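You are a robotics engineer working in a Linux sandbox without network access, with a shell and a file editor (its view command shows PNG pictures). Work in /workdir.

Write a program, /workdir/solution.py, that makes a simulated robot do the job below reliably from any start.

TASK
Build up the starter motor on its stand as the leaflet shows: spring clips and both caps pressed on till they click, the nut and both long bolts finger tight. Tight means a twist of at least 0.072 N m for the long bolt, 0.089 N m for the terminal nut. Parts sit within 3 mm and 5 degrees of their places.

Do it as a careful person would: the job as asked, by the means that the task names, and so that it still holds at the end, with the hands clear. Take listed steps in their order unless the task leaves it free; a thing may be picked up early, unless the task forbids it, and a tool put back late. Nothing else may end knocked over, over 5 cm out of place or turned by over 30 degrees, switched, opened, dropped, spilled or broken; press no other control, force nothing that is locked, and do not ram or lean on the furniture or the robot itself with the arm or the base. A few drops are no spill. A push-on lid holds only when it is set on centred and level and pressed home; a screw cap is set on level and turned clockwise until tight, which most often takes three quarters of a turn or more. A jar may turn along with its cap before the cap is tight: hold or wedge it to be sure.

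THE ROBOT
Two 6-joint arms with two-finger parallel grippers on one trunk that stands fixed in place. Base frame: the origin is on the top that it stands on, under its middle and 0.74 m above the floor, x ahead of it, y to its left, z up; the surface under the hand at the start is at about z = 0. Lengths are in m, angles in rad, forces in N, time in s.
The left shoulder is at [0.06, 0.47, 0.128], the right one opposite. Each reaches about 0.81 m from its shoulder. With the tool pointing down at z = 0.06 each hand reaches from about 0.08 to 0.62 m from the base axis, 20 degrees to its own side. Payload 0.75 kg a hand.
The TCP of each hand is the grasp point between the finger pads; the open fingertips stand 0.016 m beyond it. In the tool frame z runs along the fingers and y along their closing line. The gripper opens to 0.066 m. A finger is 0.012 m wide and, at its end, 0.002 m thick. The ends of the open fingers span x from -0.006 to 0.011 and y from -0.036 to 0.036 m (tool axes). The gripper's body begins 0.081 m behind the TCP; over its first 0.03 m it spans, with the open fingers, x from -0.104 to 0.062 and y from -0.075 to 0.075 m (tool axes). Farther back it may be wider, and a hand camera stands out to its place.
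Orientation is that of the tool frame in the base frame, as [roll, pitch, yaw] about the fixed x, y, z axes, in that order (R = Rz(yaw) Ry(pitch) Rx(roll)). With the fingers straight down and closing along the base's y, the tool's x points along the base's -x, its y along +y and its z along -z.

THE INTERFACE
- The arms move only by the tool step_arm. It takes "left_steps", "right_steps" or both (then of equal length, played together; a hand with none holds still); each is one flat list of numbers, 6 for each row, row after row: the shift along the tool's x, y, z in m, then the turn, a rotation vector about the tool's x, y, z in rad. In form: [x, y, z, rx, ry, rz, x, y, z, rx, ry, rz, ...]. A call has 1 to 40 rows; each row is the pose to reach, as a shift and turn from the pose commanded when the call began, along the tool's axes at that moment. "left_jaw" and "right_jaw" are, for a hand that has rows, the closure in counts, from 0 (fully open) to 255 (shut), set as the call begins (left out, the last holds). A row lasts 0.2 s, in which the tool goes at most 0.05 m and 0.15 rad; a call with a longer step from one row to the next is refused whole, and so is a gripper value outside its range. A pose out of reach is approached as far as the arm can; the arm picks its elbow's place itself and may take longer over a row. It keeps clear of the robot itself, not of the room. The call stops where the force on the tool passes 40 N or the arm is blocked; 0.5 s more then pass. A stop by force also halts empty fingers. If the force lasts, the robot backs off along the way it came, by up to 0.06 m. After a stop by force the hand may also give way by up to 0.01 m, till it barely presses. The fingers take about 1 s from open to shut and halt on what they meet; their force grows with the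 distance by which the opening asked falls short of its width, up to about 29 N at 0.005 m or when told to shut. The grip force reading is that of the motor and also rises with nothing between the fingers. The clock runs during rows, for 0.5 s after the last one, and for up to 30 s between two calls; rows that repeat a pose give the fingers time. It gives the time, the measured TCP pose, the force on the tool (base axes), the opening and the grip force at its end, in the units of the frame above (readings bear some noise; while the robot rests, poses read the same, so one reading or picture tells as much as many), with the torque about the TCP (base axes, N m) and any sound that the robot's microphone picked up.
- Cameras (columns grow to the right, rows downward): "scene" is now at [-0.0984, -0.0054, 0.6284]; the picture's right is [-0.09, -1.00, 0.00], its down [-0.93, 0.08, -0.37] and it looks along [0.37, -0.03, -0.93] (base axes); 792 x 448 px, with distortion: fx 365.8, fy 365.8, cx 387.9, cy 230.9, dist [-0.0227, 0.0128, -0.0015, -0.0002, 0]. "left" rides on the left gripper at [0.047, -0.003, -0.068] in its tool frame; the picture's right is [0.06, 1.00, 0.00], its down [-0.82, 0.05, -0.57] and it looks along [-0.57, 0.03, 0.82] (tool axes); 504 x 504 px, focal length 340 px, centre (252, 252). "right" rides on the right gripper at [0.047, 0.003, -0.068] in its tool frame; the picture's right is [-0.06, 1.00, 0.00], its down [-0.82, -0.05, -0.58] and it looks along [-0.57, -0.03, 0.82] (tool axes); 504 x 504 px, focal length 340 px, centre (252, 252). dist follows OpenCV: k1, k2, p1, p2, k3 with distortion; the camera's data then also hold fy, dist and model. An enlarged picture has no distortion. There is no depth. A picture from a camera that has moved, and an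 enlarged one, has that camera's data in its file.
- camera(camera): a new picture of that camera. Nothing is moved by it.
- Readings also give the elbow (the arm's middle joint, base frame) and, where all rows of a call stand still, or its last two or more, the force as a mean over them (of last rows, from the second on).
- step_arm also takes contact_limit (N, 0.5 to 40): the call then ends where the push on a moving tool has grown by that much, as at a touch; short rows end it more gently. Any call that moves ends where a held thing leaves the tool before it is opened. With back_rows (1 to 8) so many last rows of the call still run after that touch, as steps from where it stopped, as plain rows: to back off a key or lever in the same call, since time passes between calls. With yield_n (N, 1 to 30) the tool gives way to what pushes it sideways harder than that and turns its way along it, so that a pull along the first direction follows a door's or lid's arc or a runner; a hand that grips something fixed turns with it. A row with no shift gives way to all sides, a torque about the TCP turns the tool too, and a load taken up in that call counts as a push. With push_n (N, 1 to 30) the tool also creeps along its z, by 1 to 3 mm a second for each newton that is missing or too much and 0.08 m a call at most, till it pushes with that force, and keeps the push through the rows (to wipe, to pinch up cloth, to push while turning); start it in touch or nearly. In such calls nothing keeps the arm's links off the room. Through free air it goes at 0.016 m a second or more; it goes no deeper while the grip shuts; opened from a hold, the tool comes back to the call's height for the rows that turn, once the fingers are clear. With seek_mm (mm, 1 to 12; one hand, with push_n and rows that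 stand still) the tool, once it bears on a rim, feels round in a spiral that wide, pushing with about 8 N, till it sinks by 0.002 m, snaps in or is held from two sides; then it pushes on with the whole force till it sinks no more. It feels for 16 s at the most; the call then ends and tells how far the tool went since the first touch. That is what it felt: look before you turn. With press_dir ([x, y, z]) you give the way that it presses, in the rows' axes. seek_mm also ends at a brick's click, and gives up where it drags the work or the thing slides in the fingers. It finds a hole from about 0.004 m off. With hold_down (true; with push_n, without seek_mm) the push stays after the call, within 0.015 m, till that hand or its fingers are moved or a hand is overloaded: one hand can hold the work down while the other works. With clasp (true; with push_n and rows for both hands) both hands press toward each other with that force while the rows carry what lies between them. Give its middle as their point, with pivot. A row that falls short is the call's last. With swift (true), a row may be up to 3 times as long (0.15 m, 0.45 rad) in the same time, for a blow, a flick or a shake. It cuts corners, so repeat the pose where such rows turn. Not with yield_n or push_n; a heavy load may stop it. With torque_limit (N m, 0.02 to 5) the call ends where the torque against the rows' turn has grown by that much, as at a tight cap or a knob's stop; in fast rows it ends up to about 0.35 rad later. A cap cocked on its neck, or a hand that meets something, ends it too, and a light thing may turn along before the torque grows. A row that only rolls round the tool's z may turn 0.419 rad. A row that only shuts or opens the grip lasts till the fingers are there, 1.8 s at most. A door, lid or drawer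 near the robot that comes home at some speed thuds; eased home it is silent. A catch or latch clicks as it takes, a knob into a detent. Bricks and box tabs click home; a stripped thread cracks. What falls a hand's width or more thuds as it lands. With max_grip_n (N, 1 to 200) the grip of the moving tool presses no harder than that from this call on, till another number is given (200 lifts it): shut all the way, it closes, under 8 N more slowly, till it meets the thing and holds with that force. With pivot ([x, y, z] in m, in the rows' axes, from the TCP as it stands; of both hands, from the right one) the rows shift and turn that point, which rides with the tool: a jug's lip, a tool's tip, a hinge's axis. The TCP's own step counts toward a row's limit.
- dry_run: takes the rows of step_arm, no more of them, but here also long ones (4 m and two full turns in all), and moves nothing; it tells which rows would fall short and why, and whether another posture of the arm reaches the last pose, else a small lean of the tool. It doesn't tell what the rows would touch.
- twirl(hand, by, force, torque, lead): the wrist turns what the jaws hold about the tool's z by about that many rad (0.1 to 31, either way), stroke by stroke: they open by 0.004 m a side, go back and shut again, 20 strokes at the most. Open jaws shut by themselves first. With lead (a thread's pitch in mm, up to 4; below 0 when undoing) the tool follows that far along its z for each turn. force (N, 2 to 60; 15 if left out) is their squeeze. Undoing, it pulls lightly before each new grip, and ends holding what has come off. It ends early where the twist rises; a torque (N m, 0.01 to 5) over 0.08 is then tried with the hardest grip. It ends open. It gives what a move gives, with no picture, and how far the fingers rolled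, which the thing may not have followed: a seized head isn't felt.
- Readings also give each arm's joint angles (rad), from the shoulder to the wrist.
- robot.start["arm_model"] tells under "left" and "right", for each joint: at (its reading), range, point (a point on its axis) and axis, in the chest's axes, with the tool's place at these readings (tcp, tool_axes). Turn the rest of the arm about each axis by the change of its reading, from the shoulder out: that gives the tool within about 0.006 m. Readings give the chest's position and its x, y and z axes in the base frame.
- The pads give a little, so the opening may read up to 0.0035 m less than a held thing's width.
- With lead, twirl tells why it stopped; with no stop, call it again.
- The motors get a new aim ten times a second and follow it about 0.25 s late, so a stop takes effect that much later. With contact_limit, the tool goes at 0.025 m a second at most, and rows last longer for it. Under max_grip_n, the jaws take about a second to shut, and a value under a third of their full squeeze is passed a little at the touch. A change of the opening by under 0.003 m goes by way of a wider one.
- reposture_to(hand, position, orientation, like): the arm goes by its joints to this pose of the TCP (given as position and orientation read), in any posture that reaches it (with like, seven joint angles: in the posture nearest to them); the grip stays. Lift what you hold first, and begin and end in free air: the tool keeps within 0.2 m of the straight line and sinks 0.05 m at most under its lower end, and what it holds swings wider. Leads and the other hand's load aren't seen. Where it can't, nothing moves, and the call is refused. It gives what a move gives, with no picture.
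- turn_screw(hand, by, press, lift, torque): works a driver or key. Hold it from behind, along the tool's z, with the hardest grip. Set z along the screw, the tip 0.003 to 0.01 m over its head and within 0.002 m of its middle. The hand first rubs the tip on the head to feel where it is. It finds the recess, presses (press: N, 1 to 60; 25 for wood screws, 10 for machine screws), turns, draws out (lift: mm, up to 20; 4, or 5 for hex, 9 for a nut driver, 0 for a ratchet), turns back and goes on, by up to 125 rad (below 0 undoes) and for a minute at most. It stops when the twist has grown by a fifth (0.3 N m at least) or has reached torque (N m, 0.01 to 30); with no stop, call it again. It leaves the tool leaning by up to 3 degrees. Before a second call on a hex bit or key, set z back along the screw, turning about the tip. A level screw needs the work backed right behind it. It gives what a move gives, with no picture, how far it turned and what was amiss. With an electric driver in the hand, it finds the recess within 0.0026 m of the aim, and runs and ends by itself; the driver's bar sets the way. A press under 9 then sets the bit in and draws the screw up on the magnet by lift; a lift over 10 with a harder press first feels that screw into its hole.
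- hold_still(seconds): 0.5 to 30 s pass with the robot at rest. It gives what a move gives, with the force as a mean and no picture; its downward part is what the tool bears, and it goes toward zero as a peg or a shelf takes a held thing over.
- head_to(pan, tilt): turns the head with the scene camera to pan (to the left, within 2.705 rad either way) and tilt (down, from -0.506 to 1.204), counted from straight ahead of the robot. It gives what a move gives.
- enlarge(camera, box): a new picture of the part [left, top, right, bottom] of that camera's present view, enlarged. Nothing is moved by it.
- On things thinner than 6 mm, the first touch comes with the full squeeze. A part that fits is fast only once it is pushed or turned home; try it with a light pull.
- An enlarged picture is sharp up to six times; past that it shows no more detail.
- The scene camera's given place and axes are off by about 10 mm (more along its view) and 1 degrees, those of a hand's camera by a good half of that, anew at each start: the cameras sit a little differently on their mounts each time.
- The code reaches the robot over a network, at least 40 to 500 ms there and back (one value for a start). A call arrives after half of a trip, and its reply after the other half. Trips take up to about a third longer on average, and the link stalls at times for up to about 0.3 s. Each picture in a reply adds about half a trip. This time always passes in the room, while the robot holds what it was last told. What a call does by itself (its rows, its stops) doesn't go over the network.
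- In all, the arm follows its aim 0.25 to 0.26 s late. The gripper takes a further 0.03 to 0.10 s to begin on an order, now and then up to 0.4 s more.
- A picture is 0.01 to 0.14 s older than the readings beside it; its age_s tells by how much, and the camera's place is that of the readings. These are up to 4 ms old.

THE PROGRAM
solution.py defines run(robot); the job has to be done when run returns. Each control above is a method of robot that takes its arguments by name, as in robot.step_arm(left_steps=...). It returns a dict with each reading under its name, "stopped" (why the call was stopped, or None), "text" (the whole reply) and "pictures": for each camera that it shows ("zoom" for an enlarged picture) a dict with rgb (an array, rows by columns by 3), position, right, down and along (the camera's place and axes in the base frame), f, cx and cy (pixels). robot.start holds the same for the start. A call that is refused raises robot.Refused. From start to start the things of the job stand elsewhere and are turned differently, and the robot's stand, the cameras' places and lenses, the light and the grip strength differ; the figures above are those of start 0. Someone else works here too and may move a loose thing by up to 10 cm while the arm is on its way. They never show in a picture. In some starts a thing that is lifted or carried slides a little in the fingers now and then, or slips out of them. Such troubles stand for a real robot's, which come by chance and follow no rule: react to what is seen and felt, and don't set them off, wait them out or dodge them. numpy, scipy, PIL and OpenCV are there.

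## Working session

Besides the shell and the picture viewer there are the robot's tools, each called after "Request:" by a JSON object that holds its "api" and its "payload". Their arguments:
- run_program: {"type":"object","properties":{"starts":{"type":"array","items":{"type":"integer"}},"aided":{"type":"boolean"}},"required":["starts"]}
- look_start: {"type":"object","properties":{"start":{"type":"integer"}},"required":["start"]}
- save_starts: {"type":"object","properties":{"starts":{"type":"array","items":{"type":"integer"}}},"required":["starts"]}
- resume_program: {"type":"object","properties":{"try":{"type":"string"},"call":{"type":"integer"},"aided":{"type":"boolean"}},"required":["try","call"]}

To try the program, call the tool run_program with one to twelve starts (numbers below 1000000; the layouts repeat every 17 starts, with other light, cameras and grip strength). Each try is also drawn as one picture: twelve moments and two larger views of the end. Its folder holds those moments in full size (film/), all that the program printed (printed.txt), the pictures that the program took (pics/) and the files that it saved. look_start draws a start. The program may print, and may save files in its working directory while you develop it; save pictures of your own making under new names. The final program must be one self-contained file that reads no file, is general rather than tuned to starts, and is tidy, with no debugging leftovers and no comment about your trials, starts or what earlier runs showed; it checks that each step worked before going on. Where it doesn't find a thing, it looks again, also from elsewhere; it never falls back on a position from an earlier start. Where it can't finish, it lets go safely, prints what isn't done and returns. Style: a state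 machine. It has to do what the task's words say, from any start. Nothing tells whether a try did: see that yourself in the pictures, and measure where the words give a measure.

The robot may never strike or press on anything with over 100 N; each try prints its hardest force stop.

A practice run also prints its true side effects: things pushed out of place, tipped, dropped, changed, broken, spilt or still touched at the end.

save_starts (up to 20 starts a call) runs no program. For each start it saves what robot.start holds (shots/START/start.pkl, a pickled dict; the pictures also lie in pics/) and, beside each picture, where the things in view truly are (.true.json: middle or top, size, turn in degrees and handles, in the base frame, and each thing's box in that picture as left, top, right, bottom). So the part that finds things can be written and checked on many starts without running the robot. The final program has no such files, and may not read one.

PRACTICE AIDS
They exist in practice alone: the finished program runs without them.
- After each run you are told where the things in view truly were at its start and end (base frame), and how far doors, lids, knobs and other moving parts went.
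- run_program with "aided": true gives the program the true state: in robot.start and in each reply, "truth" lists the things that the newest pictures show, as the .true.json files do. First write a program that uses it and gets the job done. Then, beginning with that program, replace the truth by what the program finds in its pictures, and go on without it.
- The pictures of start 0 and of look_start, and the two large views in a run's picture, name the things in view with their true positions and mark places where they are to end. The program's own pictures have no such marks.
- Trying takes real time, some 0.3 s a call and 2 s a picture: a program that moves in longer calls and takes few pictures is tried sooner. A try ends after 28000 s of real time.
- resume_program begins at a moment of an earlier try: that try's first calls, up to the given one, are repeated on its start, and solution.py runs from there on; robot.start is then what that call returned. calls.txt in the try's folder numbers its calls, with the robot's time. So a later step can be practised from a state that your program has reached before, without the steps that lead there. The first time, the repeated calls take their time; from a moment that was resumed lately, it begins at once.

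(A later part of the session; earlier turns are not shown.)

```bash
cd /workdir && cat src/35_parts* src/40_vision*
```

```text
FINGERTIPS, OPEN = 15.5, 66.0
TIP_CORNERS = np.array([(9, 0, FINGERTIPS), (-1, 0, FINGERTIPS), (-6, 0, 13)])
BODY_CORNERS = np.array([(62, 0, -70), (-113, 0, -97)])


@dataclass
class Grip:
    """A way to take a part."""
    T: np.ndarray               # the tool's pose on the part
    span: tuple                 # the least and most that the fingers may stay apart on it
    opening: float
    merit: float
    final: bool                 # whether the part can be fitted in this grip, or has to be set down and taken anew
    endwise: bool = False       # whether the fingers have to come along their own length, and not from straight above


@dataclass(frozen=True, eq=False)
class Kind:
    """What is known of a kind of part."""
    name: str
    shape: Shape
    radius: float
    height: float
    tint: tuple                 # see View.tint
    width: float                # between the fingers
    tips: float                 # height of the fingertips on it
    period: float = 0           # degrees after which it looks the same again; 0 if it is round
    ways: tuple = ()            # the hand's turns on it in degrees, where not any will do
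    length: float = 0.0         # of a square part, which can be gripped across as well
    aside: float = 0.0          # how far from its axis it is gripped
    across: float = 2.0         # where it lies across the fingers
    lean: float = 0.0           # tall parts are held aslant, or the arm could not lift them over the motor
    weight: float = 0.0         # N
    extras: tuple = ()          # blocks that stand out of its round body, see Room.put
    rests: tuple = ()           # how it may lie when it has fallen over: its tilt and its spin in degrees
    belly: tuple = ()           # the height on it at which it is pinched then, and its least and most width there

    @property
    def blocks(self):
        return ((0, 0, 0, 0, self.radius, self.height),) + self.extras

    @cached_property
    def outside(self):
        return self.shape.outside()

    def ground(self, T):
        """The spot on the table under its middle."""
        return flat(*apply(T, (0, 0, self.height / 2))[:2])

    def lie(self, tilt, spin):
        """Its pose when it lies so with its middle over the origin."""
        T = pose(turn=(0, np.radians(tilt), 0)) @ flat(0, 0, 0, np.radians(spin))
        return flat(0, 0, -apply(T, self.outside)[:, 2].min()) @ inv(self.ground(T)) @ T

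    def turns(self, step):
        """Standing poses, step degrees apart, that cover all its looks."""
        return turns(range(0, self.period or 1, step))

    def lies(self, step):
        """For each way that it may stand or lie, poses over the origin that cover all its looks."""
        yield self.turns(step)
        for tilt, spin in self.rests:
            for first, last in ((0, 180), (180, 360)) if tilt < 180 else ((0, self.period or 1),):
                yield [turn @ self.lie(tilt, spin) for turn in turns(np.arange(first, last, min(step, 400 / self.height)))]

    def reversed(self, T):
        return T @ pose((0, 0, self.height - 0.3), (0, np.pi, 0))

    def like(self, T, other):
        """Of the poses in which it looks as at T, the one nearest to the other."""
        if self is housing and T[:3, 2] @ other[:3, 2] < 0:
            T = self.reversed(T)
        spin = yaw_of(inv(T) @ other)
        return T @ flat(0, 0, 0, spin - wrap(spin, np.radians(self.period)) if self.period else spin)

    def grips(self, T, awkward):
        """The handy or the awkward ways to take it as it stands or lies at T."""
        if tilt_of(T) > 0.6:
            return list(self.pinches(T)) if self.belly and not awkward else []
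        ways = [(turn, (self.width,) * 2) for turn in self.ways or range(0, 360, 30)]
        if self.length:
            ways += [(turn, (self.length,) * 2) for turn in (90, 270)]
            ways += [(turn, sorted((self.width, self.length))) for turn in range(0, 360, 15) if turn % 90 and awkward]
        leans = (0,) if self.lean else (0, -0.2, 0.2, -0.4, 0.4, -0.6, 0.6, -0.8)[:8 if awkward else 5]
        shifts = (0, 5, -5) if awkward and self.radius < 15 and not self.lean else (0,)
        grips = []
        for lean, shift, (turn, span) in product(leans, shifts, ways):
            U = upright(0, self.aside, 0, 0, self.lean + lean) @ pose((-self.across - shift, 0, -FINGERTIPS))
            U = flat(0, 0, self.tips - apply(U, TIP_CORNERS)[:, 2].min(), np.radians(turn)) @ U
            width = np.abs(U[:2, 1]) @ (self.length, self.width) if self.length else self.width
            merit = -10 * abs(lean) - 3 * (span[0] != span[1]) - abs(shift)
            final = abs(lean) < 0.5 and not shift and not (self.length and (lean or turn % 180))
            grips += [Grip(U, span, min(round(width + spare), OPEN), merit + min(spare, 20) / 5, final)
                      for spare in (20, 10, 60)[2 * bool(shift):2 + awkward]]
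        return grips

    def pinches(self, T):
        """The ways to take it when it has fallen over; the better it can be stood up from one, the more its merit."""
        height, *span = self.belly
        along = T[:, 2] if tilt_of(T) < 2.8 else T[:, 0]
        for turn in np.radians((0, 180) if tilt_of(T) < 2.8 else range(0, 360, 90 if self.length else 60)):
            for lean in np.arange(-0.85, 0.7, 0.1):
                U = upright(*apply(T, (0, 0, height)), np.arctan2(along[1], along[0]) + turn, lean) @ pose((-1, self.aside, -9.5))
                lift = max(0, 1.2 - apply(U, TIP_CORNERS)[:, 2].min())
                U = inv(T) @ flat(0, 0, lift) @ U
                cost = 40 * abs(rotvec(U @ inv(upright(0, 0, 0, 0, self.lean)))[1]) if self.lean else self.landing(inv(U))[0]
                for spare in (20, 10):
                    merit = spare / 5 - cost / 8 - lift / 4 - abs(lean)
                    yield Grip(U, span, min(span[1] + spare, OPEN), merit, bool(self.lean), bool(self.aside))

    def landing(self, hold):
        """How far from upright it comes to rest at best, set down out of this hold; and the tool's pose for that."""
        ranked, rests = [], np.array([tilt for tilt, _ in self.rests] + [0] * (not self.lean))
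        for lean in np.arange(-0.9, 0.8, 0.02):
            T = upright(0, 0, 0, 0, lean)
            low, tilt = apply(T @ hold, self.outside)[:, 2].min(), np.degrees(tilt_of(T @ hold))
            drop = max(0, low + 0.5 - apply(T, TIP_CORNERS)[:, 2].min())
            T = flat(0, 0, drop - low) @ inv(self.ground(T @ hold)) @ T
            tight = max(0, 12 - apply(T, BODY_CORNERS)[:, 2].min())
            ranked.append(((rests + 0.3 * (rests - tilt) ** 2).min() + 3 * drop + 0.5 * tight ** 2, T))
        return min(ranked, key=lambda one: one[0])


HEXAGON = (0, 60, 120, 180, 240, 300)
pinion = Kind("drive pinion", PINION, 20, 43, (0.25, -0.15, -0.55), 20, 32,
              rests=((66, 0), (90, 0), (126, 0), (180, 0)), belly=(23, 40, 40))
plate = Kind("centre plate", PLATE, 31.5, 10, (0.21, 0.13, -0.25), 21, 10.2, extras=((0, 0, 0, 0, 10.5, 19),))
housing = Kind("field housing", HOUSING, 35, 64, (0.1, 0.07, -0.8), 9.8, 28, aside=30.5, weight=4,
               rests=((90, 0),), belly=(56, 3, 9))
armature = Kind("armature", ARMATURE, 5, 178, (0.2, 0.05, -0.3), 24.7, 139, lean=-0.28, weight=4,
                extras=((0, 0, 0, 0, 24.5, 128), (0, 0, 0, 0, 12.5, 156)), rests=((90, 0), (78, 0)), belly=(143, 24.7, 24.7))
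holder = Kind("brush holder", HOLDER, 35, 16, (0.37, -0.11, -0.64), 57, 10, 360, (45, 135, 225, 315),
              extras=((0, 0, 43, 0, 8, 8), (0, -45, 0, 17, 9, 8)))
nut = Kind("terminal nut", NUT, 8, 16, (0.29, -0.22, -0.38), 13, 5, 60, HEXAGON, across=1.0,
           rests=((94, 30), (180, 0)), belly=(9, 13, 15))
brush = Kind("brush", BRUSH, 7, 16, (0.36, -0.02, -0.55), 8, 10.5, 180, (0, 180), 11.7, across=0.0,
             rests=((90, 0), (90, 90), (180, 0)), belly=(10, 8, 11.7))
clip = Kind("spring clip", CLIP, 10, 24, (-0.02, 0.27, -0.4), 16.3, 10, 180, (0, 180), 11.9, across=1.0,
            rests=((90, 0), (90, 90), (180, 0)), belly=(13, 11.9, 16.3))
collar = Kind("thrust collar", COLLAR, 9.5, 7, (0.31, -0.23, -0.1), 19, 2)
cover = Kind("end cover", COVER, 35.5, 32, (0.21, 0.13, -0.2), 22, 33.2, 180, extras=((0, 0, 43, 0, 7.5, 32), (0, 0, 0, 0, 11, 46)))
bolt = Kind("long bolt", BOLT, 6.5, 117, (0.2, -0.15, -0.2), 10, 110.5, 60, HEXAGON, lean=-0.28,
            rests=((88, 0),), belly=(113, 10, 12.5))
red_cap = Kind("red cap", RED_CAP, 7.5, 17, (0.98, 0.04, -0.57), 15, 8, rests=((90, 0), (180, 0)), belly=(9.5, 15, 15))
grey_cap = Kind("grey cap", GREY_CAP, 13.5, 11, (0.18, 0.14, 0.0), 26.8, 3.5, rests=((90, 0), (180, 0)), belly=(6, 26.8, 26.8))
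RACK_HOLES = ((armature, (3, 39.7, 4), 0.25), (bolt, (2, -16.2, 4), 0.45), (bolt, (2, -56.2, 4), 0.45))    # with the least score


@dataclass(frozen=True, eq=False)
class Step:
    """One part of the leaflet and how it goes on."""
    kind: Kind
    on: Kind                    # the part that gives it its place; None for the stand
    seat: tuple                 # x, y, z and yaw on that part
    entry: float                # how far above its seat it may first touch
    aims: tuple = ()            # the ways that the hand may face there in degrees, where not any will do
    proud: float = 0.0          # how far above its seat it rests before it is pressed or screwed home
    drop: float = 2.2           # from how far above that it finds its way alone
    click: bool = False
    torque: float = 0.0         # N m that count as tight
    pitch: float = 0.0


def in_boxes(kind, radius, entry, **more):
    """One step for each brush box; the hand looks inward, or the shaft would hide the box."""
    return [Step(kind, holder, (radius * np.cos(a), radius * np.sin(a), 8, a), entry, (np.degrees(a) + 180,), **more)
            for a in BOX_TURNS]


STEPS = [
    Step(pinion, None, (0, 0, 34, 0), 48),
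    Step(plate, None, (0, 0, 77.6, 0), 5),
    Step(housing, None, (0, 0, 81.6, 0), 16, (-60, 0, 60)),
    Step(armature, None, (0, 0, 12.2, 0), 133),
    Step(holder, None, (0, 0, 140.8, 0), 51),
    Step(nut, None, (*BIG_STUD, 147.4, 0), 15, proud=5, torque=0.089, pitch=0.9),
    *in_boxes(brush, 20.1, 8.5, drop=4.5),
    *in_boxes(clip, 21.3, 17, proud=3.5, click=True),
    Step(collar, armature, (0, 0, 156.7, 0), 22, (0, -90, 180, 90), drop=4),
    Step(cover, holder, (0, 0, 8.3, 0), 42),
    *(Step(bolt, cover, (*at, -75.2, 0), 108, proud=5.2, torque=0.072, pitch=0.8) for at in EARS),
    Step(red_cap, None, (*SMALL_STUD, 141.3, 0), 10, proud=3.5, click=True),
    Step(grey_cap, cover, (0, 0, 36.2, 0), 10, proud=3, click=True),
]

# ---------------------------------------------------------------- fitting shapes to pictures

class View:
    """One picture with its camera; T is the camera's pose in whatever frame the caller works in."""

    def __init__(self, picture, T=None):
        self.rgb = picture["rgb"]
        self.f, self.centre = float(picture["f"]), np.array([picture["cx"], picture["cy"]]) - 0.5
        self.size = np.array(self.rgb.shape[1::-1])
        self.T = T
        if T is None:
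            self.T = np.eye(4)
            axes = np.c_[picture["right"], picture["down"], picture["along"]]
            self.T[:3, :3] = Rotation.from_matrix(axes).as_matrix()
            self.T[:3, 3] = 1000 * np.asarray(picture["position"])
        self.tone = cv2.GaussianBlur(np.log(self.rgb.astype(np.float32) + 24), (0, 0), 0.7)
        self.slopes = {}

    @cached_property
    def tint(self):
        """Each pixel's redness, blueness and brightness, beside those of the green table."""
        red, green, blue = self.tone.transpose(2, 0, 1)
        tint = np.dstack([red - green, blue - green, green])
        some = tint[::4, ::4].reshape(-1, 3)
        some = some[some[:, 0] <= np.percentile(some[:, 0], 10) + 0.05]
        return tint - np.median(some, axis=0)

    @cached_property
    def covered(self):
        """How surely each pixel shows something else than the table."""
        red, blue, light = self.tint.transpose(2, 0, 1)
        return np.clip(np.maximum(np.hypot(red, blue) / 0.07 - 0.8, -light / 0.15 - 3.3), 0, 1).astype(np.float32)

    @cached_property
    def table(self):
        """Which pixels lie within the outline of the table."""
        bare = cv2.morphologyEx((self.covered < 0.1).astype(np.uint8), cv2.MORPH_OPEN, np.ones((5, 5), np.uint8))
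        outline = max(cv2.findContours(bare, cv2.RETR_EXTERNAL, cv2.CHAIN_APPROX_SIMPLE)[0], key=cv2.contourArea)
        return cv2.erode(cv2.fillConvexPoly(np.zeros_like(bare), cv2.convexHull(outline), 1), np.ones((5, 5), np.uint8))

    def project(self, points):
        c = apply(inv(self.T), points)
        return self.centre + self.f * c[..., :2] / np.maximum(c[..., 2:], 1.0)

    def on_level(self, pixel, z):
        """Where the ray through a pixel meets the level z."""
        ray = (np.asarray(pixel) - self.centre) / self.f @ self.T[:3, :2].T + self.T[:3, 2]
        return self.T[:3, 3] + ray * (z - self.T[2, 3]) / np.minimum(ray[..., 2:], -0.05)

    def slope_maps(self, shrink):
        """How much each spot looks like an edge, for each of eight directions, in a shrunk picture."""
        if shrink not in self.slopes:
            size = tuple(int(n) // shrink for n in self.size)
            small = cv2.resize(self.tone[:size[1] * shrink, :size[0] * shrink], size, interpolation=cv2.INTER_AREA)
            gx, gy = (cv2.Sobel(small, cv2.CV_32F, d, 1 - d, scale=1 / 8) for d in (1, 0))
            maps = []
            for a in np.arange(8) * np.pi / 8:
                across = np.linalg.norm(gx * np.cos(a) + gy * np.sin(a), axis=2)
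                along = np.linalg.norm(gy * np.cos(a) - gx * np.sin(a), axis=2)
                strength = np.maximum(across - 1.5 * along, 0)
                maps.append(cv2.GaussianBlur(strength / (strength + 0.04), (0, 0), 0.8))
            self.slopes[shrink] = np.array(maps, np.float32)
        return self.slopes[shrink]


class Trace:
    """The visible edge points of a shape in one view."""

    def __init__(self, view, shape, T, others=()):
        self.view = view
        eye = view.T[:3, 3]
        points, tangents = shape.edges(apply(inv(T), eye))
        world = apply(T, points)
        pixels = view.project(world)
        keep = ((pixels > 3) & (pixels < view.size - 4)).all(1) & ((world - eye) @ view.T[:3, 2] > 15)
        index = np.flatnonzero(keep)
        index = index[~shape.hides(points[index], apply(inv(T), eye))]
        for other, U, grow in others:
            index = index[~other.hides(apply(inv(U), world[index]), apply(inv(U), eye), grow)]
        step = view.project(apply(T, points[index] + 0.1 * tangents[index])) - pixels[index]
        length = np.linalg.norm(step, axis=1)
        scale = view.f / np.linalg.norm(world[index] - eye, axis=1)
        plain = length > 0.025 * scale
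        self.index, self.scale = index[plain], float(np.median(scale)) if len(index) else 1.0
        self.points, self.pixels = points[self.index], pixels[self.index]
        self.normals = (step[plain] / length[plain, None])[:, ::-1] * (1, -1)

    def search(self, reach):
        """Finds the picture's edges that cross each point's normal within reach pixels."""
        steps = np.arange(-int(reach) - 2, int(reach) + 3, dtype=float)
        along = self.normals[:, ::-1] * (1, -1)
        grid = self.pixels[:, None] + steps[:, None] * self.normals[:, None]
        bands = [cv2.remap(self.view.tone, (grid + d * along[:, None]).astype(np.float32), None,
                           cv2.INTER_LINEAR, borderMode=cv2.BORDER_REPLICATE) for d in (-1.5, 0, 1.5)]
        profile = sum(bands) / 3
        across = np.linalg.norm(profile[:, 2:] - profile[:, :-2], axis=2) / 2
        aslant = np.linalg.norm(bands[2] - bands[0], axis=2)[:, 2:-2] / 3
        left, mid, right = across[:, :-2], across[:, 1:-1], across[:, 2:]
        strength = np.where((mid > left) & (mid >= right), np.maximum(mid - aslant - 0.006, 0), 0)
        offsets = steps[2:-2] + 0.5 * (left - right) / np.minimum(left - 2 * mid + right, -1e-9)
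        best = np.argsort(-strength, axis=1)[:, :5]
        strength = np.take_along_axis(strength, best, 1)
        self.offsets = np.where(strength > 0, np.take_along_axis(offsets, best, 1), 0)
        self.weights = strength / (strength + 0.03)

    def pull(self, T, blur):
        """Each point's distance to its likely edge, that match's weight, and how the pose moves it."""
        M = inv(self.view.T) @ T
        c = apply(M, self.points)
        moved = ((self.view.centre + self.view.f * c[:, :2] / c[:, 2:] - self.pixels) * self.normals).sum(1)
        gaps = self.offsets - moved[:, None]
        likely = self.weights * np.exp(-0.5 * (gaps / blur) ** 2)
        total = likely.sum(1)
        push = np.c_[self.normals, -(self.normals * c[:, :2]).sum(1) / c[:, 2]] * self.view.f / c[:, 2:] @ M[:3, :3]
        return ((likely * gaps).sum(1) / (total + 1e-9), total ** 2 / (total + 0.1) / np.maximum(total, 1),
                np.c_[push, np.cross(self.points, push)], likely.max(1))


@dataclass
class Fit:
    """A pose found in pictures."""
    prior: np.ndarray
    T: np.ndarray
    score: float = 0.0          # the share of its edges that show
    count: int = 0              # how many points of them are in view
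    seen: np.ndarray = None     # the pose by the pictures alone
    doubt: np.ndarray = None    # and its covariance

    @property
    def evidence(self):
        """How much speaks for it, where another pose would show more or fewer edges."""
        return (self.score - 0.35) * self.count


def blend(prior, cov, seen, doubt):
    """The likeliest pose, given two estimates of it."""
    step = cov @ np.linalg.solve(cov + doubt, twist(inv(prior) @ seen))
    return prior @ pose(step[:3], step[3:])


def refine(views, shape, T, prior, cov, others=(), reaches=(6, 3, 2)):
    """Draws the shape's edges onto the pictures' edges, from T on, within what the prior pose allows."""
    firmness = np.linalg.inv(cov)
    for reach in reaches:
        traces = [t for t in (Trace(view, shape, T, others) for view in views) if len(t.index) >= 6]
        if not traces:
            return Fit(prior, prior)
        for trace in traces:
            trace.search(reach + 1)
        for blur in np.linspace(reach * 0.6, max(reach * 0.3, 0.8), 5):
            H, g, shown, last = np.linalg.inv(spread(50, 50, 50, 30, 30, 30)), np.zeros(6), [], T
            for trace in traces:
                gap, weight, J, best = trace.pull(T, blur)
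                weight = weight / (0.5 * blur) ** 2 / max(2.0, len(gap) / 60)
                H += J.T @ (J * weight[:, None])
                g += J.T @ (weight * gap)
                shown.append(best)
            step = np.linalg.solve(H + firmness, g - firmness @ twist(inv(prior) @ T))
            T = T @ pose(step[:3], step[3:])
    shown, step = np.concatenate(shown), np.linalg.solve(H, g)
    return Fit(prior, T, float(shown.mean()), len(shown), last @ pose(step[:3], step[3:]),
               np.linalg.inv(H) + model_doubt(traces[0].points, apply(inv(T), views[0].T[:3, 3])))


def model_doubt(points, eye):
    """What a shape's own small faults do to its fitted pose: mostly to its distance and its turn."""
    middle = points.mean(0)
    angle = 0.08 / np.sqrt(points.var(0).sum())
    cov = np.diag([0.05 ** 2] * 3 + [angle ** 2] * 3)
    cov[:3, :3] += np.outer(eye - middle, eye - middle) * angle ** 2
    return carried(cov, pose(middle))


def slide(view, shape, T, radius, others=(), count=3):
    """Slides the shape's picture about within radius pixels; gives the best (score, shift) pairs."""
    trace = Trace(view, shape, T, others)
    if len(trace.index) < 6:
        return []
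    shrink = int(np.clip(radius / 14, 1, 4))
    n = int(radius / shrink) + 1
    maps = view.slope_maps(shrink)
    some = np.linspace(0, len(trace.index) - 1, min(len(trace.index), 400)).astype(int)
    way = np.round(np.arctan2(trace.normals[some, 1], trace.normals[some, 0]) * 8 / np.pi).astype(int) % 8
    x, y = np.round((trace.pixels[some] + 0.5) / shrink - 0.5).astype(int).T
    steps = np.arange(-n, n + 1)
    rows, columns = np.clip(y[:, None] + steps, 0, maps.shape[1] - 1), np.clip(x[:, None] + steps, 0, maps.shape[2] - 1)
    score = maps[way[:, None, None], rows[:, :, None], columns[:, None, :]].mean(0)
    peaks = np.argwhere(score >= cv2.dilate(score, np.ones((5, 5), np.uint8)))
    peaks = peaks[np.argsort(-score[tuple(peaks.T)])[:count]]
    return [(float(score[i, j]), shrink * np.array([steps[j], steps[i]], float)) for i, j in peaks]


def locate(views, shape, prior, cov, others=(), ways=(np.eye(4),), tries=3):
    """Searches round the prior pose, changed each of the given ways, and refines the likeliest places."""
    view, middle = views[0], shape.points.mean(0)
    found = []
    for way in ways:
        seed, doubt = prior @ way, carried(cov, inv(way))
        at = view.project(apply(seed, middle))
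        J = np.array([(view.project(apply(seed @ pose(d[:3], d[3:]), middle)) - at) * 1e3 for d in np.eye(6) * 1e-3]).T
        blur = J @ doubt @ J.T + np.eye(2)
        radius = min(3 * np.sqrt(np.linalg.eigvalsh(blur)[-1]), 160)
        for score, shift in slide(view, shape, seed, radius, others, tries):
            step = doubt @ J.T @ np.linalg.solve(blur, shift)
            odd = shift @ np.linalg.solve(blur, shift)
            found.append((score / (1 + odd / 60), seed @ pose(step[:3], step[3:]), seed, doubt))
    found.sort(key=lambda one: -one[0])
    fits = [refine(views, shape, T, seed, doubt, others) for _, T, seed, doubt in found[:tries]]
    return max(fits, key=lambda fit: fit.score, default=Fit(prior, prior))


def patches(view, tint, radius, height):
    """Places on the table where the picture has a patch of this tint and size, the plainest first."""
    size = radius * view.f / np.linalg.norm(view.on_level(view.size / 2, 0) - view.T[:3, 3])
    like = view.covered * view.table / (1 + (((view.tint - tint) / (0.15, 0.15, 0.8)) ** 2).sum(2)).astype(np.float32)
    patch = cv2.GaussianBlur(like, (0, 0), 0.7 * size) - 0.8 * cv2.GaussianBlur(like, (0, 0), 1.6 * size)
    peaks = np.argwhere((patch >= cv2.dilate(patch, np.ones((2 * int(size) + 1,) * 2, np.uint8))) & (patch > 0.04))
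    places = view.on_level(peaks[np.argsort(-patch[tuple(peaks.T)]), ::-1], height)
    return [at for at in places if np.hypot(*at[:2]) < 570]


def lead_shows(view, T):
    """How plainly a brush at T shows the copper lead that alone tells its head from its foot."""
    def warmth(points):
        pixels = view.project(apply(T, points)).astype(np.float32)[None]
        return cv2.remap(view.tone[..., 0] - view.tone[..., 2], pixels, None, cv2.INTER_LINEAR, borderMode=cv2.BORDER_REPLICATE).mean()

    eye = apply(inv(T), view.T[:3, 3])
    if eye[2] < -0.12 * np.linalg.norm(eye):
        return 0.08
    return max(warmth(list(product((-1, 0, 1), (0,), (z,)))) - warmth(list(product((-4.3, 4.3), (-2.7, 2.7), (z,))))
               for z in (15.6, 16.1, 16.6))


def silhouette(view, shape, T):
    """How well the shape covers a patch on the table and no more than it, and that patch's tint."""
    pixels = view.project(apply(T, shape.edges(apply(inv(T), view.T[:3, 3]))[0]))
    rim = max(2, int(4 * view.f / np.linalg.norm(T[:3, 3] - view.T[:3, 3])))
    low, high = np.clip([pixels.min(0) - 2 * rim, pixels.max(0) + 2 * rim], 0, view.size - 1).astype(int)
    step = 1 + (high - low).max() // 70
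    x, y = np.meshgrid(*(np.arange(a, b + 1, step) for a, b in zip(low, high)))
    ground = view.on_level(np.c_[x.ravel(), y.ravel()], -1)
    inside = shape.hides(apply(inv(T), ground), apply(inv(T), view.T[:3, 3])).reshape(x.shape)
    if inside.sum() < 9:
        return 0.0, np.zeros(3)
    near = cv2.dilate(inside.astype(np.uint8), np.ones((2 * (rim // step + 1) + 1,) * 2, np.uint8)) > 0
    covered = view.covered[y, x]
    share = covered[inside].sum() / (inside.sum() + covered[near & ~inside].sum())
    return float(share), np.median(view.tint[y, x][inside], axis=0)
```

```bash
cd /workdir && cat tools/show.py | head -70; cat tools/n.sh; tools/n.sh 028_start50 780 870 | cut -c1-220
```

```text
"""show.py run calls... [--sc 2] [--crop 400] [--only NAME] [--raw]: pictures with the fits drawn in"""
import sys; sys.path.insert(0,'/workdir/tools')
from lib import *
def opt(a,name,default,f=float):
    if name in a: i=a.index(name); v=f(a[i+1]); del a[i:i+2]; return v
    return default
def shape_of(f):
    if f['shape'] is not None: s=Shape(); s.__dict__.update(f['shape']); return s
    return globals()[f['name']]
def others_of(f): return [(globals()[o] if isinstance(o,str) else fingers(o),U,g) for o,U,g in f['others']]
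def fits(d): return pickle.load(open(d+'/fits.pkl','rb'))
def rd(r): return glob.glob(f'/workdir/runs/{r}*')[0]
if __name__=='__main__':
    a=sys.argv[1:]; sc=opt(a,'--sc',1.0); crop=opt(a,'--crop',None,int); only=opt(a,'--only',None,str); cols=opt(a,'--cols',3,int); raw='--raw' in a; a=[x for x in a if x!='--raw']
    ims=[]
    for x in a:
        if '_' in x: d=rd(x); L={e['n']:e for e in load(d)}; F=fits(d); continue
        n=int(x); v=View(pic(L[n])); ff=[f for f in F if f['n']==n and (only is None or f['name']==only)]
        im=cv2.resize(v.rgb[:,:,::-1],None,fx=sc,fy=sc,interpolation=cv2.INTER_CUBIC).copy(); c=None
        for k,f in enumerate(ff):
            v.T=f['cam']; t=Trace(v,shape_of(f),f['fit']['T'],others_of(f))
            if c is None and len(t.pixels): c=t.pixels.mean(0)*sc
            for p in t.pixels*(not raw):
                q=np.round((p+0.5)*sc-0.5).astype(int); im[q[1]:q[1]+1+(sc>1.9),q[0]:q[0]+1+(sc>1.9)]=[(0,255,255),(255,0,255),(255,255,0),(0,255,0)][k%4]
        if crop:
            c=np.array([252,270])*sc if c is None else c; x0,y0=np.clip(c-crop/2,0,np.array(im.shape[1::-1])-crop).astype(int); im=im[y0:y0+crop,x0:x0+crop].copy()
        cv2.putText(im,str(n),(3,14),0,0.45,(255,255,255),1); ims.append(im)
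    sheet(ims,min(cols,len(ims)))
#!/bin/bash
# n.sh run [from] [to]: the gist of a run's notes
awk -v a=${2:-0} -v b=${3:-99999} '!($1 ~ /^[0-9]+$/) || ($1>=a && $1<=b)' /workdir/runs/$1*/note.txt | grep -v "sight motor\|sight HOLDER\|sight ARMA\|sight COVER\| guard \| grip [0-9-]\|GRASP\|BRING\|RELEASE\|VERIFY\|BOOK\|INSERT\|ALIGN\|APPROACH\|BACK_OFF\|  said" | sed 's/ ±.*//; s/  */ /g; s/\[ /[/g; s/ *$//' | cut -c1-150 | awk '{n=$1; if(n==p){$1=""; printf " |%s",$0} else printf "\n%s",$0; p=n} END{print ""}'

780 [1495s] INSPECT
784 inspected 0.6 442 [0.1 0.1 0.3 1. 0.4 179.1] | inspected 0.6 444 [0.2 0.1 0.3 -0.3 0.3 -0.6] | [1501s] CHOOSE spring clip | [1501s] PLAN
796 grips -0.4 right 22.9 66.0 False
798 lies 2/-102:0.50x112 90/137:0.27x168 90/-37:0.20x174 90/135:0.35x121 90/172:0.58x163 180/71:0.50x84 1/-164:0.65x98 | sight CLIP 0.6 176 [0. 0.4 -0.4 2.7 -0. -0. ] | part [-0.1 -8.8 8.5 -92.5 -2.5 1.6] [-47.8 -373.5 8
802 [1521s] SURVEY
806 survey ['red cap'] | [1523s] CHOOSE spring clip | [1523s] PLAN
817 grips -0.3 right 22.9 66.0 False
819 lies 1/169:0.58x100 90/172:0.35x174 90/-98:0.40x190 90/173:0.58x163 91/173:0.57x161 178/93:0.38x95 1/-171:0.58x104 | sight CLIP 0.5 120 [0. 0.5 -0.2 1.7 -0.2 0. ] | part [-0.1 -8.8 8.8 -92.1 -2.2 2.4] [-47.9 -373.5 8
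823 [1547s] SURVEY
827 survey ['red cap'] | [1549s] CHOOSE spring clip | [1549s] PLAN
838 grips -0.7 right 22.9 66.0 False
840 lies 1/-146:0.58x104 90/174:0.29x174 90/-98:0.40x194 90/173:0.54x163 90/-7:0.53x175 180/146:0.47x84 1/-144:0.61x104 | sight CLIP 0.55 201 [0. 0.3 -0.2 1.6 -0. 0.1] | part [-1. 8.2 8.6 91.6 2. 2.4] [-64.7 -371.4 8.6] 
843 trouble the spring clip is out of reach | [1574s] RECOVER
847 [1578s] SURVEY
851 survey ['red cap'] | [1579s] CHOOSE spring clip | [1579s] PLAN
862 grips -0.9 right 22.9 66.0 False
864 lies 1/177:0.62x104 90/174:0.29x174 90/-98:0.43x194 90/173:0.52x161 90/-7:0.54x175 180/-83:0.49x82 1/178:0.62x104 | sight CLIP 0.55 177 [-0. -0.1 0.1 -0.8 -0. -0.1] | part [-0.9 8. 8. 89.2 2.2 1.9] [-64.4 -371.4 8. ]
867 trouble the spring clip is out of reach | [1604s] RECOVER
```

```bash
cd /workdir && python tools/show.py 028_start50 798 819 840 --raw --cols 3 && cp /tmp/a.png /tmp/b.png; python tools/show.py 028_start50 798 819 840 918 951 991 --raw --cols 3 --sc 3 --crop 400; cat src/30_models.py | sed -n '/^CLIP/,/^COLLAR/p' | head -30; grep -n "clip\|CLIP" src/30_models.py
```

```text
71:def clip_shape():
108:BRUSH, CLIP, NUT, BOLT = brush_shape(), clip_shape(), nut_shape(), bolt_shape()
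```

View /tmp/a.png

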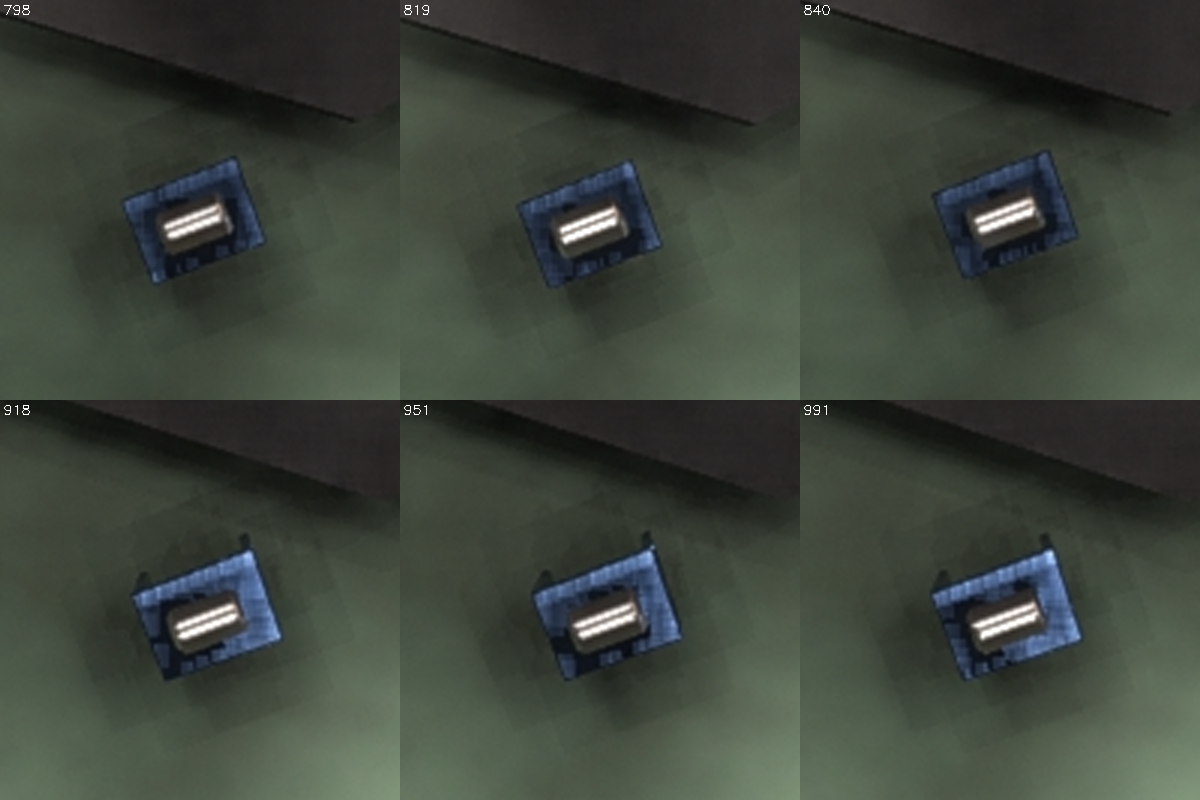

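View /tmp/b.png

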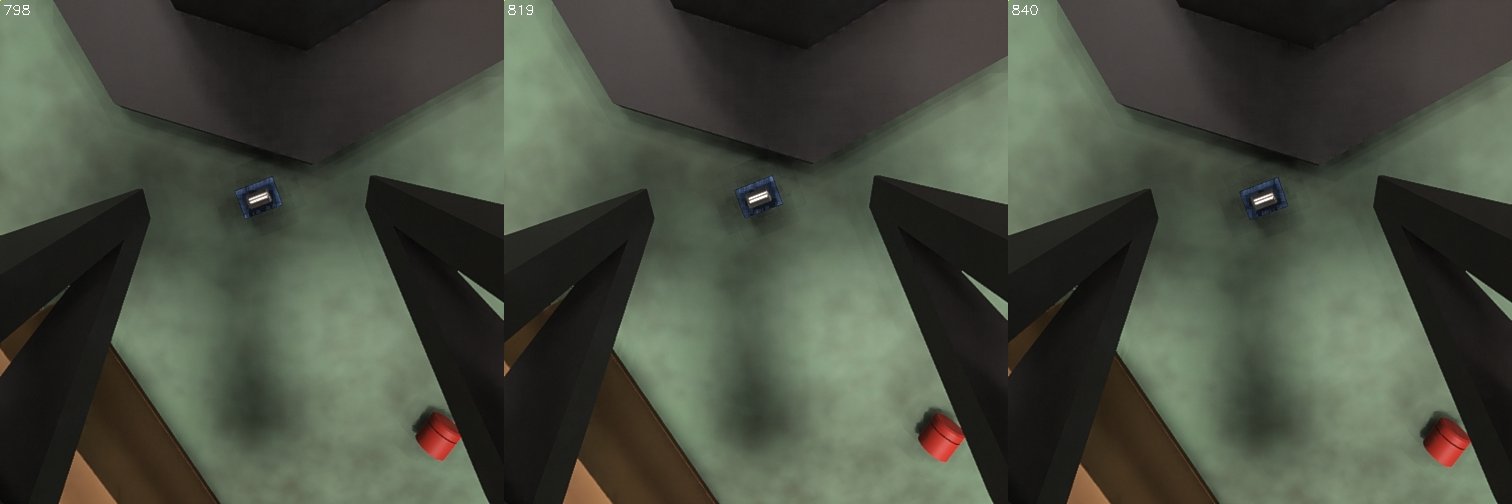

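```bash
cd /workdir && cat tools/tips.py; cat tools/x_tip.py; cat tools/data.py; sed -n 60,108p src/30_models.py; ls tools
```

```text
"""tips.py [name]: hypothesis test on the pictures of tipped parts"""
import sys; sys.path.insert(0,'/workdir/tools')
from lib import *
import re
log=lambda *a:None
KINDS={k.name:k for k in (pinion,nut,brush,clip,red_cap)}
def cases():
    for r in ('022a_start1','022_start12','022_start13','022_start16'):
        d='/workdir/runs/'+r; L={e['n']:e for e in load(d)}; notes=open(d+'/note.txt').read()
        for f in pickle.load(open(d+'/fits.pkl','rb')):
            if f['what']=='tip':
                v=View(pic(L[f['n']]),f['cam']); m=re.search(rf"^{f['n']} TIPPED.*TRUE (.{{8}}).* z\[(.*?)\] yaw (\S+) tilt (\S+)",notes,re.M)
                yield r[-2:],f['n'],KINDS[f['name']],v,f['at'],(m[2],m[3],m[4]) if m[1] in f['name'] or 'brush' in f['name'] else None
if __name__=='__main__':
    ims=[]; raw='--raw' in sys.argv
    for r,n,kind,v,at,tr in cases():
        if len(sys.argv)>1 and sys.argv[1] not in kind.name: continue
        off=2+kind.height/5
        fits=[locate([v],kind.shape,flat(*at),spread(off,off,1,1,1,8),[(fingers(36),v.T@inv(pose((47,3,-68))),0)][:0],ways,5) for ways in kind.lies(10)]
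        best=max(fits,key=lambda f:f.evidence)
        if kind is brush: best.T=max(best.T,best.T@pose((0,0,15.5),(0,np.pi,0)),key=lambda U:lead_shows(v,U))
        flip=locate([v],kind.shape,best.T@pose((0,0,kind.height/2))@pose(turn=(np.pi,0,0))@pose((0,0,-kind.height/2+0.25)),spread(.5,.5,.5,1,1,1))
        print(r,n,kind.name,tr,*[f"{round(np.degrees(tilt_of(f.T)))}/{round(np.degrees(np.arctan2(f.T[1,2],f.T[0,2])))}:{f.score:.2f}x{f.count}" for f in sorted(fits,key=lambda f:-f.evidence)[:2]])
        sc=4 if kind.height<30 else 1.6
        im=overlay(v,[(kind.shape,best.T)],sc,260,f'{r} {n}')
        if raw:
            t=Trace(v,kind.shape,best.T); c=(t.pixels.mean(0)*sc).astype(int); I=cv2.resize(v.rgb[:,:,::-1],None,fx=sc,fy=sc,interpolation=cv2.INTER_CUBIC); x,y=np.clip(c-130,0,I.shape[0]-260); im=np.vstack([im,I[y:y+260,x:x+260]])
        ims.append(im)
    sheet(ims[:12 if raw else 24],6)

def run(robot):
    job=Job(Rec(robot))
    def until(state,*stops):
        while state.__name__ not in stops:
            checkpoint(job,state); state=state()
        return state
    try:
        until(job.prepare,'choose'); hand=job.hands['right']; job.use(hand)
        def aim(part):
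            job.part=part; job.failures=0; job.todo=[s for s in STEPS if s.kind is part.kind][:1]
            if job.step.on: job.best_turn=lambda h,hold:(0,0)
        def tip(part,cross):
            aim(part); hand=job.hand; job.grip=job.best_grip(False)
            if cross: 
                gs=[g for g in part.kind.grips(part.T,False) if g.span[0]==part.kind.length and g.merit>1.9]
                job.grip=max(gs,key=lambda g:hand.clearance(part.T@g.T,g.opening,(part,)))
            if job.grip is None: return
            until(job.approach,'bring','set_down')
            U=upright(0,0,0,0,-0.85); U[2,3]=3-min(apply(U@hand.hold,part.kind.outside)[:,2].min(),apply(U,TIP_CORNERS)[:,2].min(),apply(U,BODY_CORNERS)[:,2].min()-8)
            spots=[flat(*at)@t@U for at in job.table.free_places(hand.sign)[:6] for t in turns(range(0,360,30))]
            goal=next(g for g in sorted(spots,key=lambda g:-hand.clearance(g,30)) if hand.allowed(g))
            hand.travel(flat(0,0,20)@goal); hand.lower(goal); hand.let_go(20); hand.rise(40); job.table.loose.append(part)
            at=part.kind.ground(part.T)[:3,3]
            for yaw,lean in():
                hand.travel(upright(*at[:2],60,yaw*-hand.sign,lean),36); v=hand.picture(); note('TIPPED',part.kind.name,at,truth_of(job,part.T)); FITS.append(dict(n=LOG[-1]['n'],what='tip',name=part.kind.name,cam=v.T.copy(),at=at))
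        far=lambda p:np.hypot(p.T[0,3]-60,p.T[1,3]+470)
        for kind,cross in((nut,0),(brush,0),(brush,1),(clip,0),(clip,1),(red_cap,0),(pinion,0)):
            parts=[p for p in job.table.loose if p.kind is kind and tilt_of(p.T)<0.3]
            if kind is pinion: job.use(job.hands['left'])
            try: tip(max(parts,key=lambda p:min(far(p),200)+job.table.room.gap(p.T[None,:3,3]+(0,0,10),(p,'table'))),cross)
            except Trouble as t:
                note('trouble',t); job.hand.carry(None); job.hand.let_go(10); job.hand.rise(50)
        job.finish(); job.todo=list(STEPS); job.__dict__.pop('best_turn',None); job.part=job.grip=None; job.failures=1; job.run(job.survey)
    except Exception: note(traceback.format_exc()); print(traceback.format_exc()[-600:])
    finally: save()
_ck=checkpoint
def checkpoint(job,state):
    b=job.__dict__.pop('best_turn',None); _ck(job,state)
    if b: job.best_turn=b

_book=Job.book
def book(self):
    k=self.step.kind; _book(self)
    if self.todo and self.step.kind in (nut,brush,clip,red_cap):
        self.failures=1
        if self.step.kind is not k: return self.survey
    return self.choose
Job.book=book
import pickle,glob,json,os,numpy as np,cv2
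np.set_printoptions(precision=4,suppress=True,linewidth=200)
def rundir(n): return glob.glob(f'/workdir/runs/{int(n):03d}_*')[0]
def load(n):
    """list of log entries; entries with a picture get 'file','num','cam'"""
    d=n if isinstance(n,str) else rundir(n)
    L=pickle.load(open(d+'/log.pkl','rb'))
    fs=sorted([f for f in glob.glob(d+'/pics/*.png') if not os.path.basename(f).startswith('000')],key=lambda f:int(os.path.basename(f).split('_')[0]))
    E=[e for e in L if e['call'] in('camera','enlarge')]
    if len(E)!=len(fs): print('mismatch',len(E),len(fs))
    for e,f in zip(E[::-1],fs[::-1]):
        e['file']=f; e['num']=int(os.path.basename(f).split('_')[0]); e['cam']=e['args']['camera']
    return L
def pic(e):
    p=dict(list(e['reply']['pictures'].values())[0]); p['rgb']=cv2.imread(e['file'])[:,:,::-1].copy(); return p
    for at in EARS:
        s.turned([(7.4, 0.7), (7.4, 31.7)], [(7.4, 0.7, 31.7)], at=at)
    return s


def brush_shape():
    s = Shape(0.7)
    s.box(-5.85, 5.85, -3.9, 3.9, 0, 15.5)
    return s


def clip_shape():
    s = Shape(0.8)
    s.box(-5.95, 5.95, -8.15, 8.15, 17, 18.4, "t")
    roll = [[(2.2 * np.cos(a), y, 21.7 + 2.2 * np.sin(a)) for a in np.arange(10) * np.pi / 5] for y in (-4.1, 4.1)]
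    s.hull(roll[0] + roll[1])
    for end in roll:
        s.outline(end + end[:1])
    for side in (1, -1):
        s.box(-5.95, 5.95, 6.85 * side, 8.15 * side, 0, 17, "bs")
    return s


def nut_shape():
    s = Shape(0.8).turned([(4.4, -0.05), (7.9, 0.1), (7.9, 1.4), (4.4, 15.8)], fill=[(7.8, 0, 1.4)])
    s.hexagon(13, 1.5, 15.75, edges="ts")
    return s


def bolt_shape():
    s = Shape(0.8).turned([(6.3, 108.7), (2.3, 0.5)], fill=[(6.2, 108, 109.3)])
    s.hexagon(9.85, 109.5, 116.5, edges="ts")
    s.spacing = 2.0
    return s.turned(walls=[(2.35, 0.5, 108)])


PINION = Shape(1.5).turned([(20, 17.2), (20, 28.8), (18, 30.9), (10, 30.9), (10, 42.5), (7.7, 43), (5.7, 41)],
                           [(20, 17.2, 28.8), (10, 30.9, 42.5, 5.7)], [(18, 28.8, 30.9), (11, 0, 17.2)])
PLATE = Shape(1.5).turned([(31.5, 0.9), (31.5, 7.4), (30, 9), (10.4, 9), (10.4, 18.5), (7.35, 19), (5.35, 17)],
                          [(31.5, 0.9, 7.4), (10.4, 9, 18.5, 5.35)], [(30, 7.4, 9)])
HOUSING = Shape(2).turned([(35, 0.3), (35, 63.9), (32, 63.4)], [(35, 0.3, 63.5, 32)], [(32, 12, 51, 26)])
ARMATURE = Shape(1.5).turned([(4.9, 2), (24, 89.2), (24, 120.7), (12.35, 133.5), (12.35, 154.8), (5, 156.7), (3.1, 178)],
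                             [(5, 2, 78), (24, 89.2, 120.7), (12.35, 133.5, 154.8), (5, 156.7, 176)],
                             [(19, 78, 89.2), (19, 120.7, 129), (9, 154.8, 156.5)])
COLLAR = Shape(1).turned([(9.5, 0.3), (9.5, 6.5), (6.5, 7), (5.5, 6), (5.5, 1)], [(9.5, 0.3, 6.5, 5.5)])
GREY_CAP = Shape(1).turned([(11.2, 0.1), (13.4, 0.2), (13.4, 9.7)], [(13.4, 0.2, 9.7)])
RED_CAP = Shape(1).turned([(4, 0.2), (7.5, 0.4), (7.5, 12.3), (7.5, 15.5)], [(7.5, 0.4, 15.5)])
STAND, FEET, RACK, HOLDER, COVER = stand_shape(), feet_shape(), rack_shape(), holder_shape(), cover_shape()
BRUSH, CLIP, NUT, BOLT = brush_shape(), clip_shape(), nut_shape(), bolt_shape()
ba.py
build.sh
calls.py
ck.py
data.py
dev.py
dev0.py
dim_armature.pkl
dim_bolt.pkl
dim_brush.pkl
dim_cap.pkl
dim_clip.pkl
dim_collar.pkl
dim_cover.pkl
dim_holder.pkl
dim_housing.pkl
dim_nut.pkl
dim_pinion.pkl
dim_plate.pkl
dim_rack.pkl
dim_red.pkl
fake.py
fakes.sh
fitpart.py
kin.py
lagfit.py
lib.py
mk.py
models.py
mont.py
n.sh
parts.py
pp.py
rec.py
rows.py
servo.py
show.py
sub.py
surv.py
tips.py
x_tip.py
x_tipr.py
```

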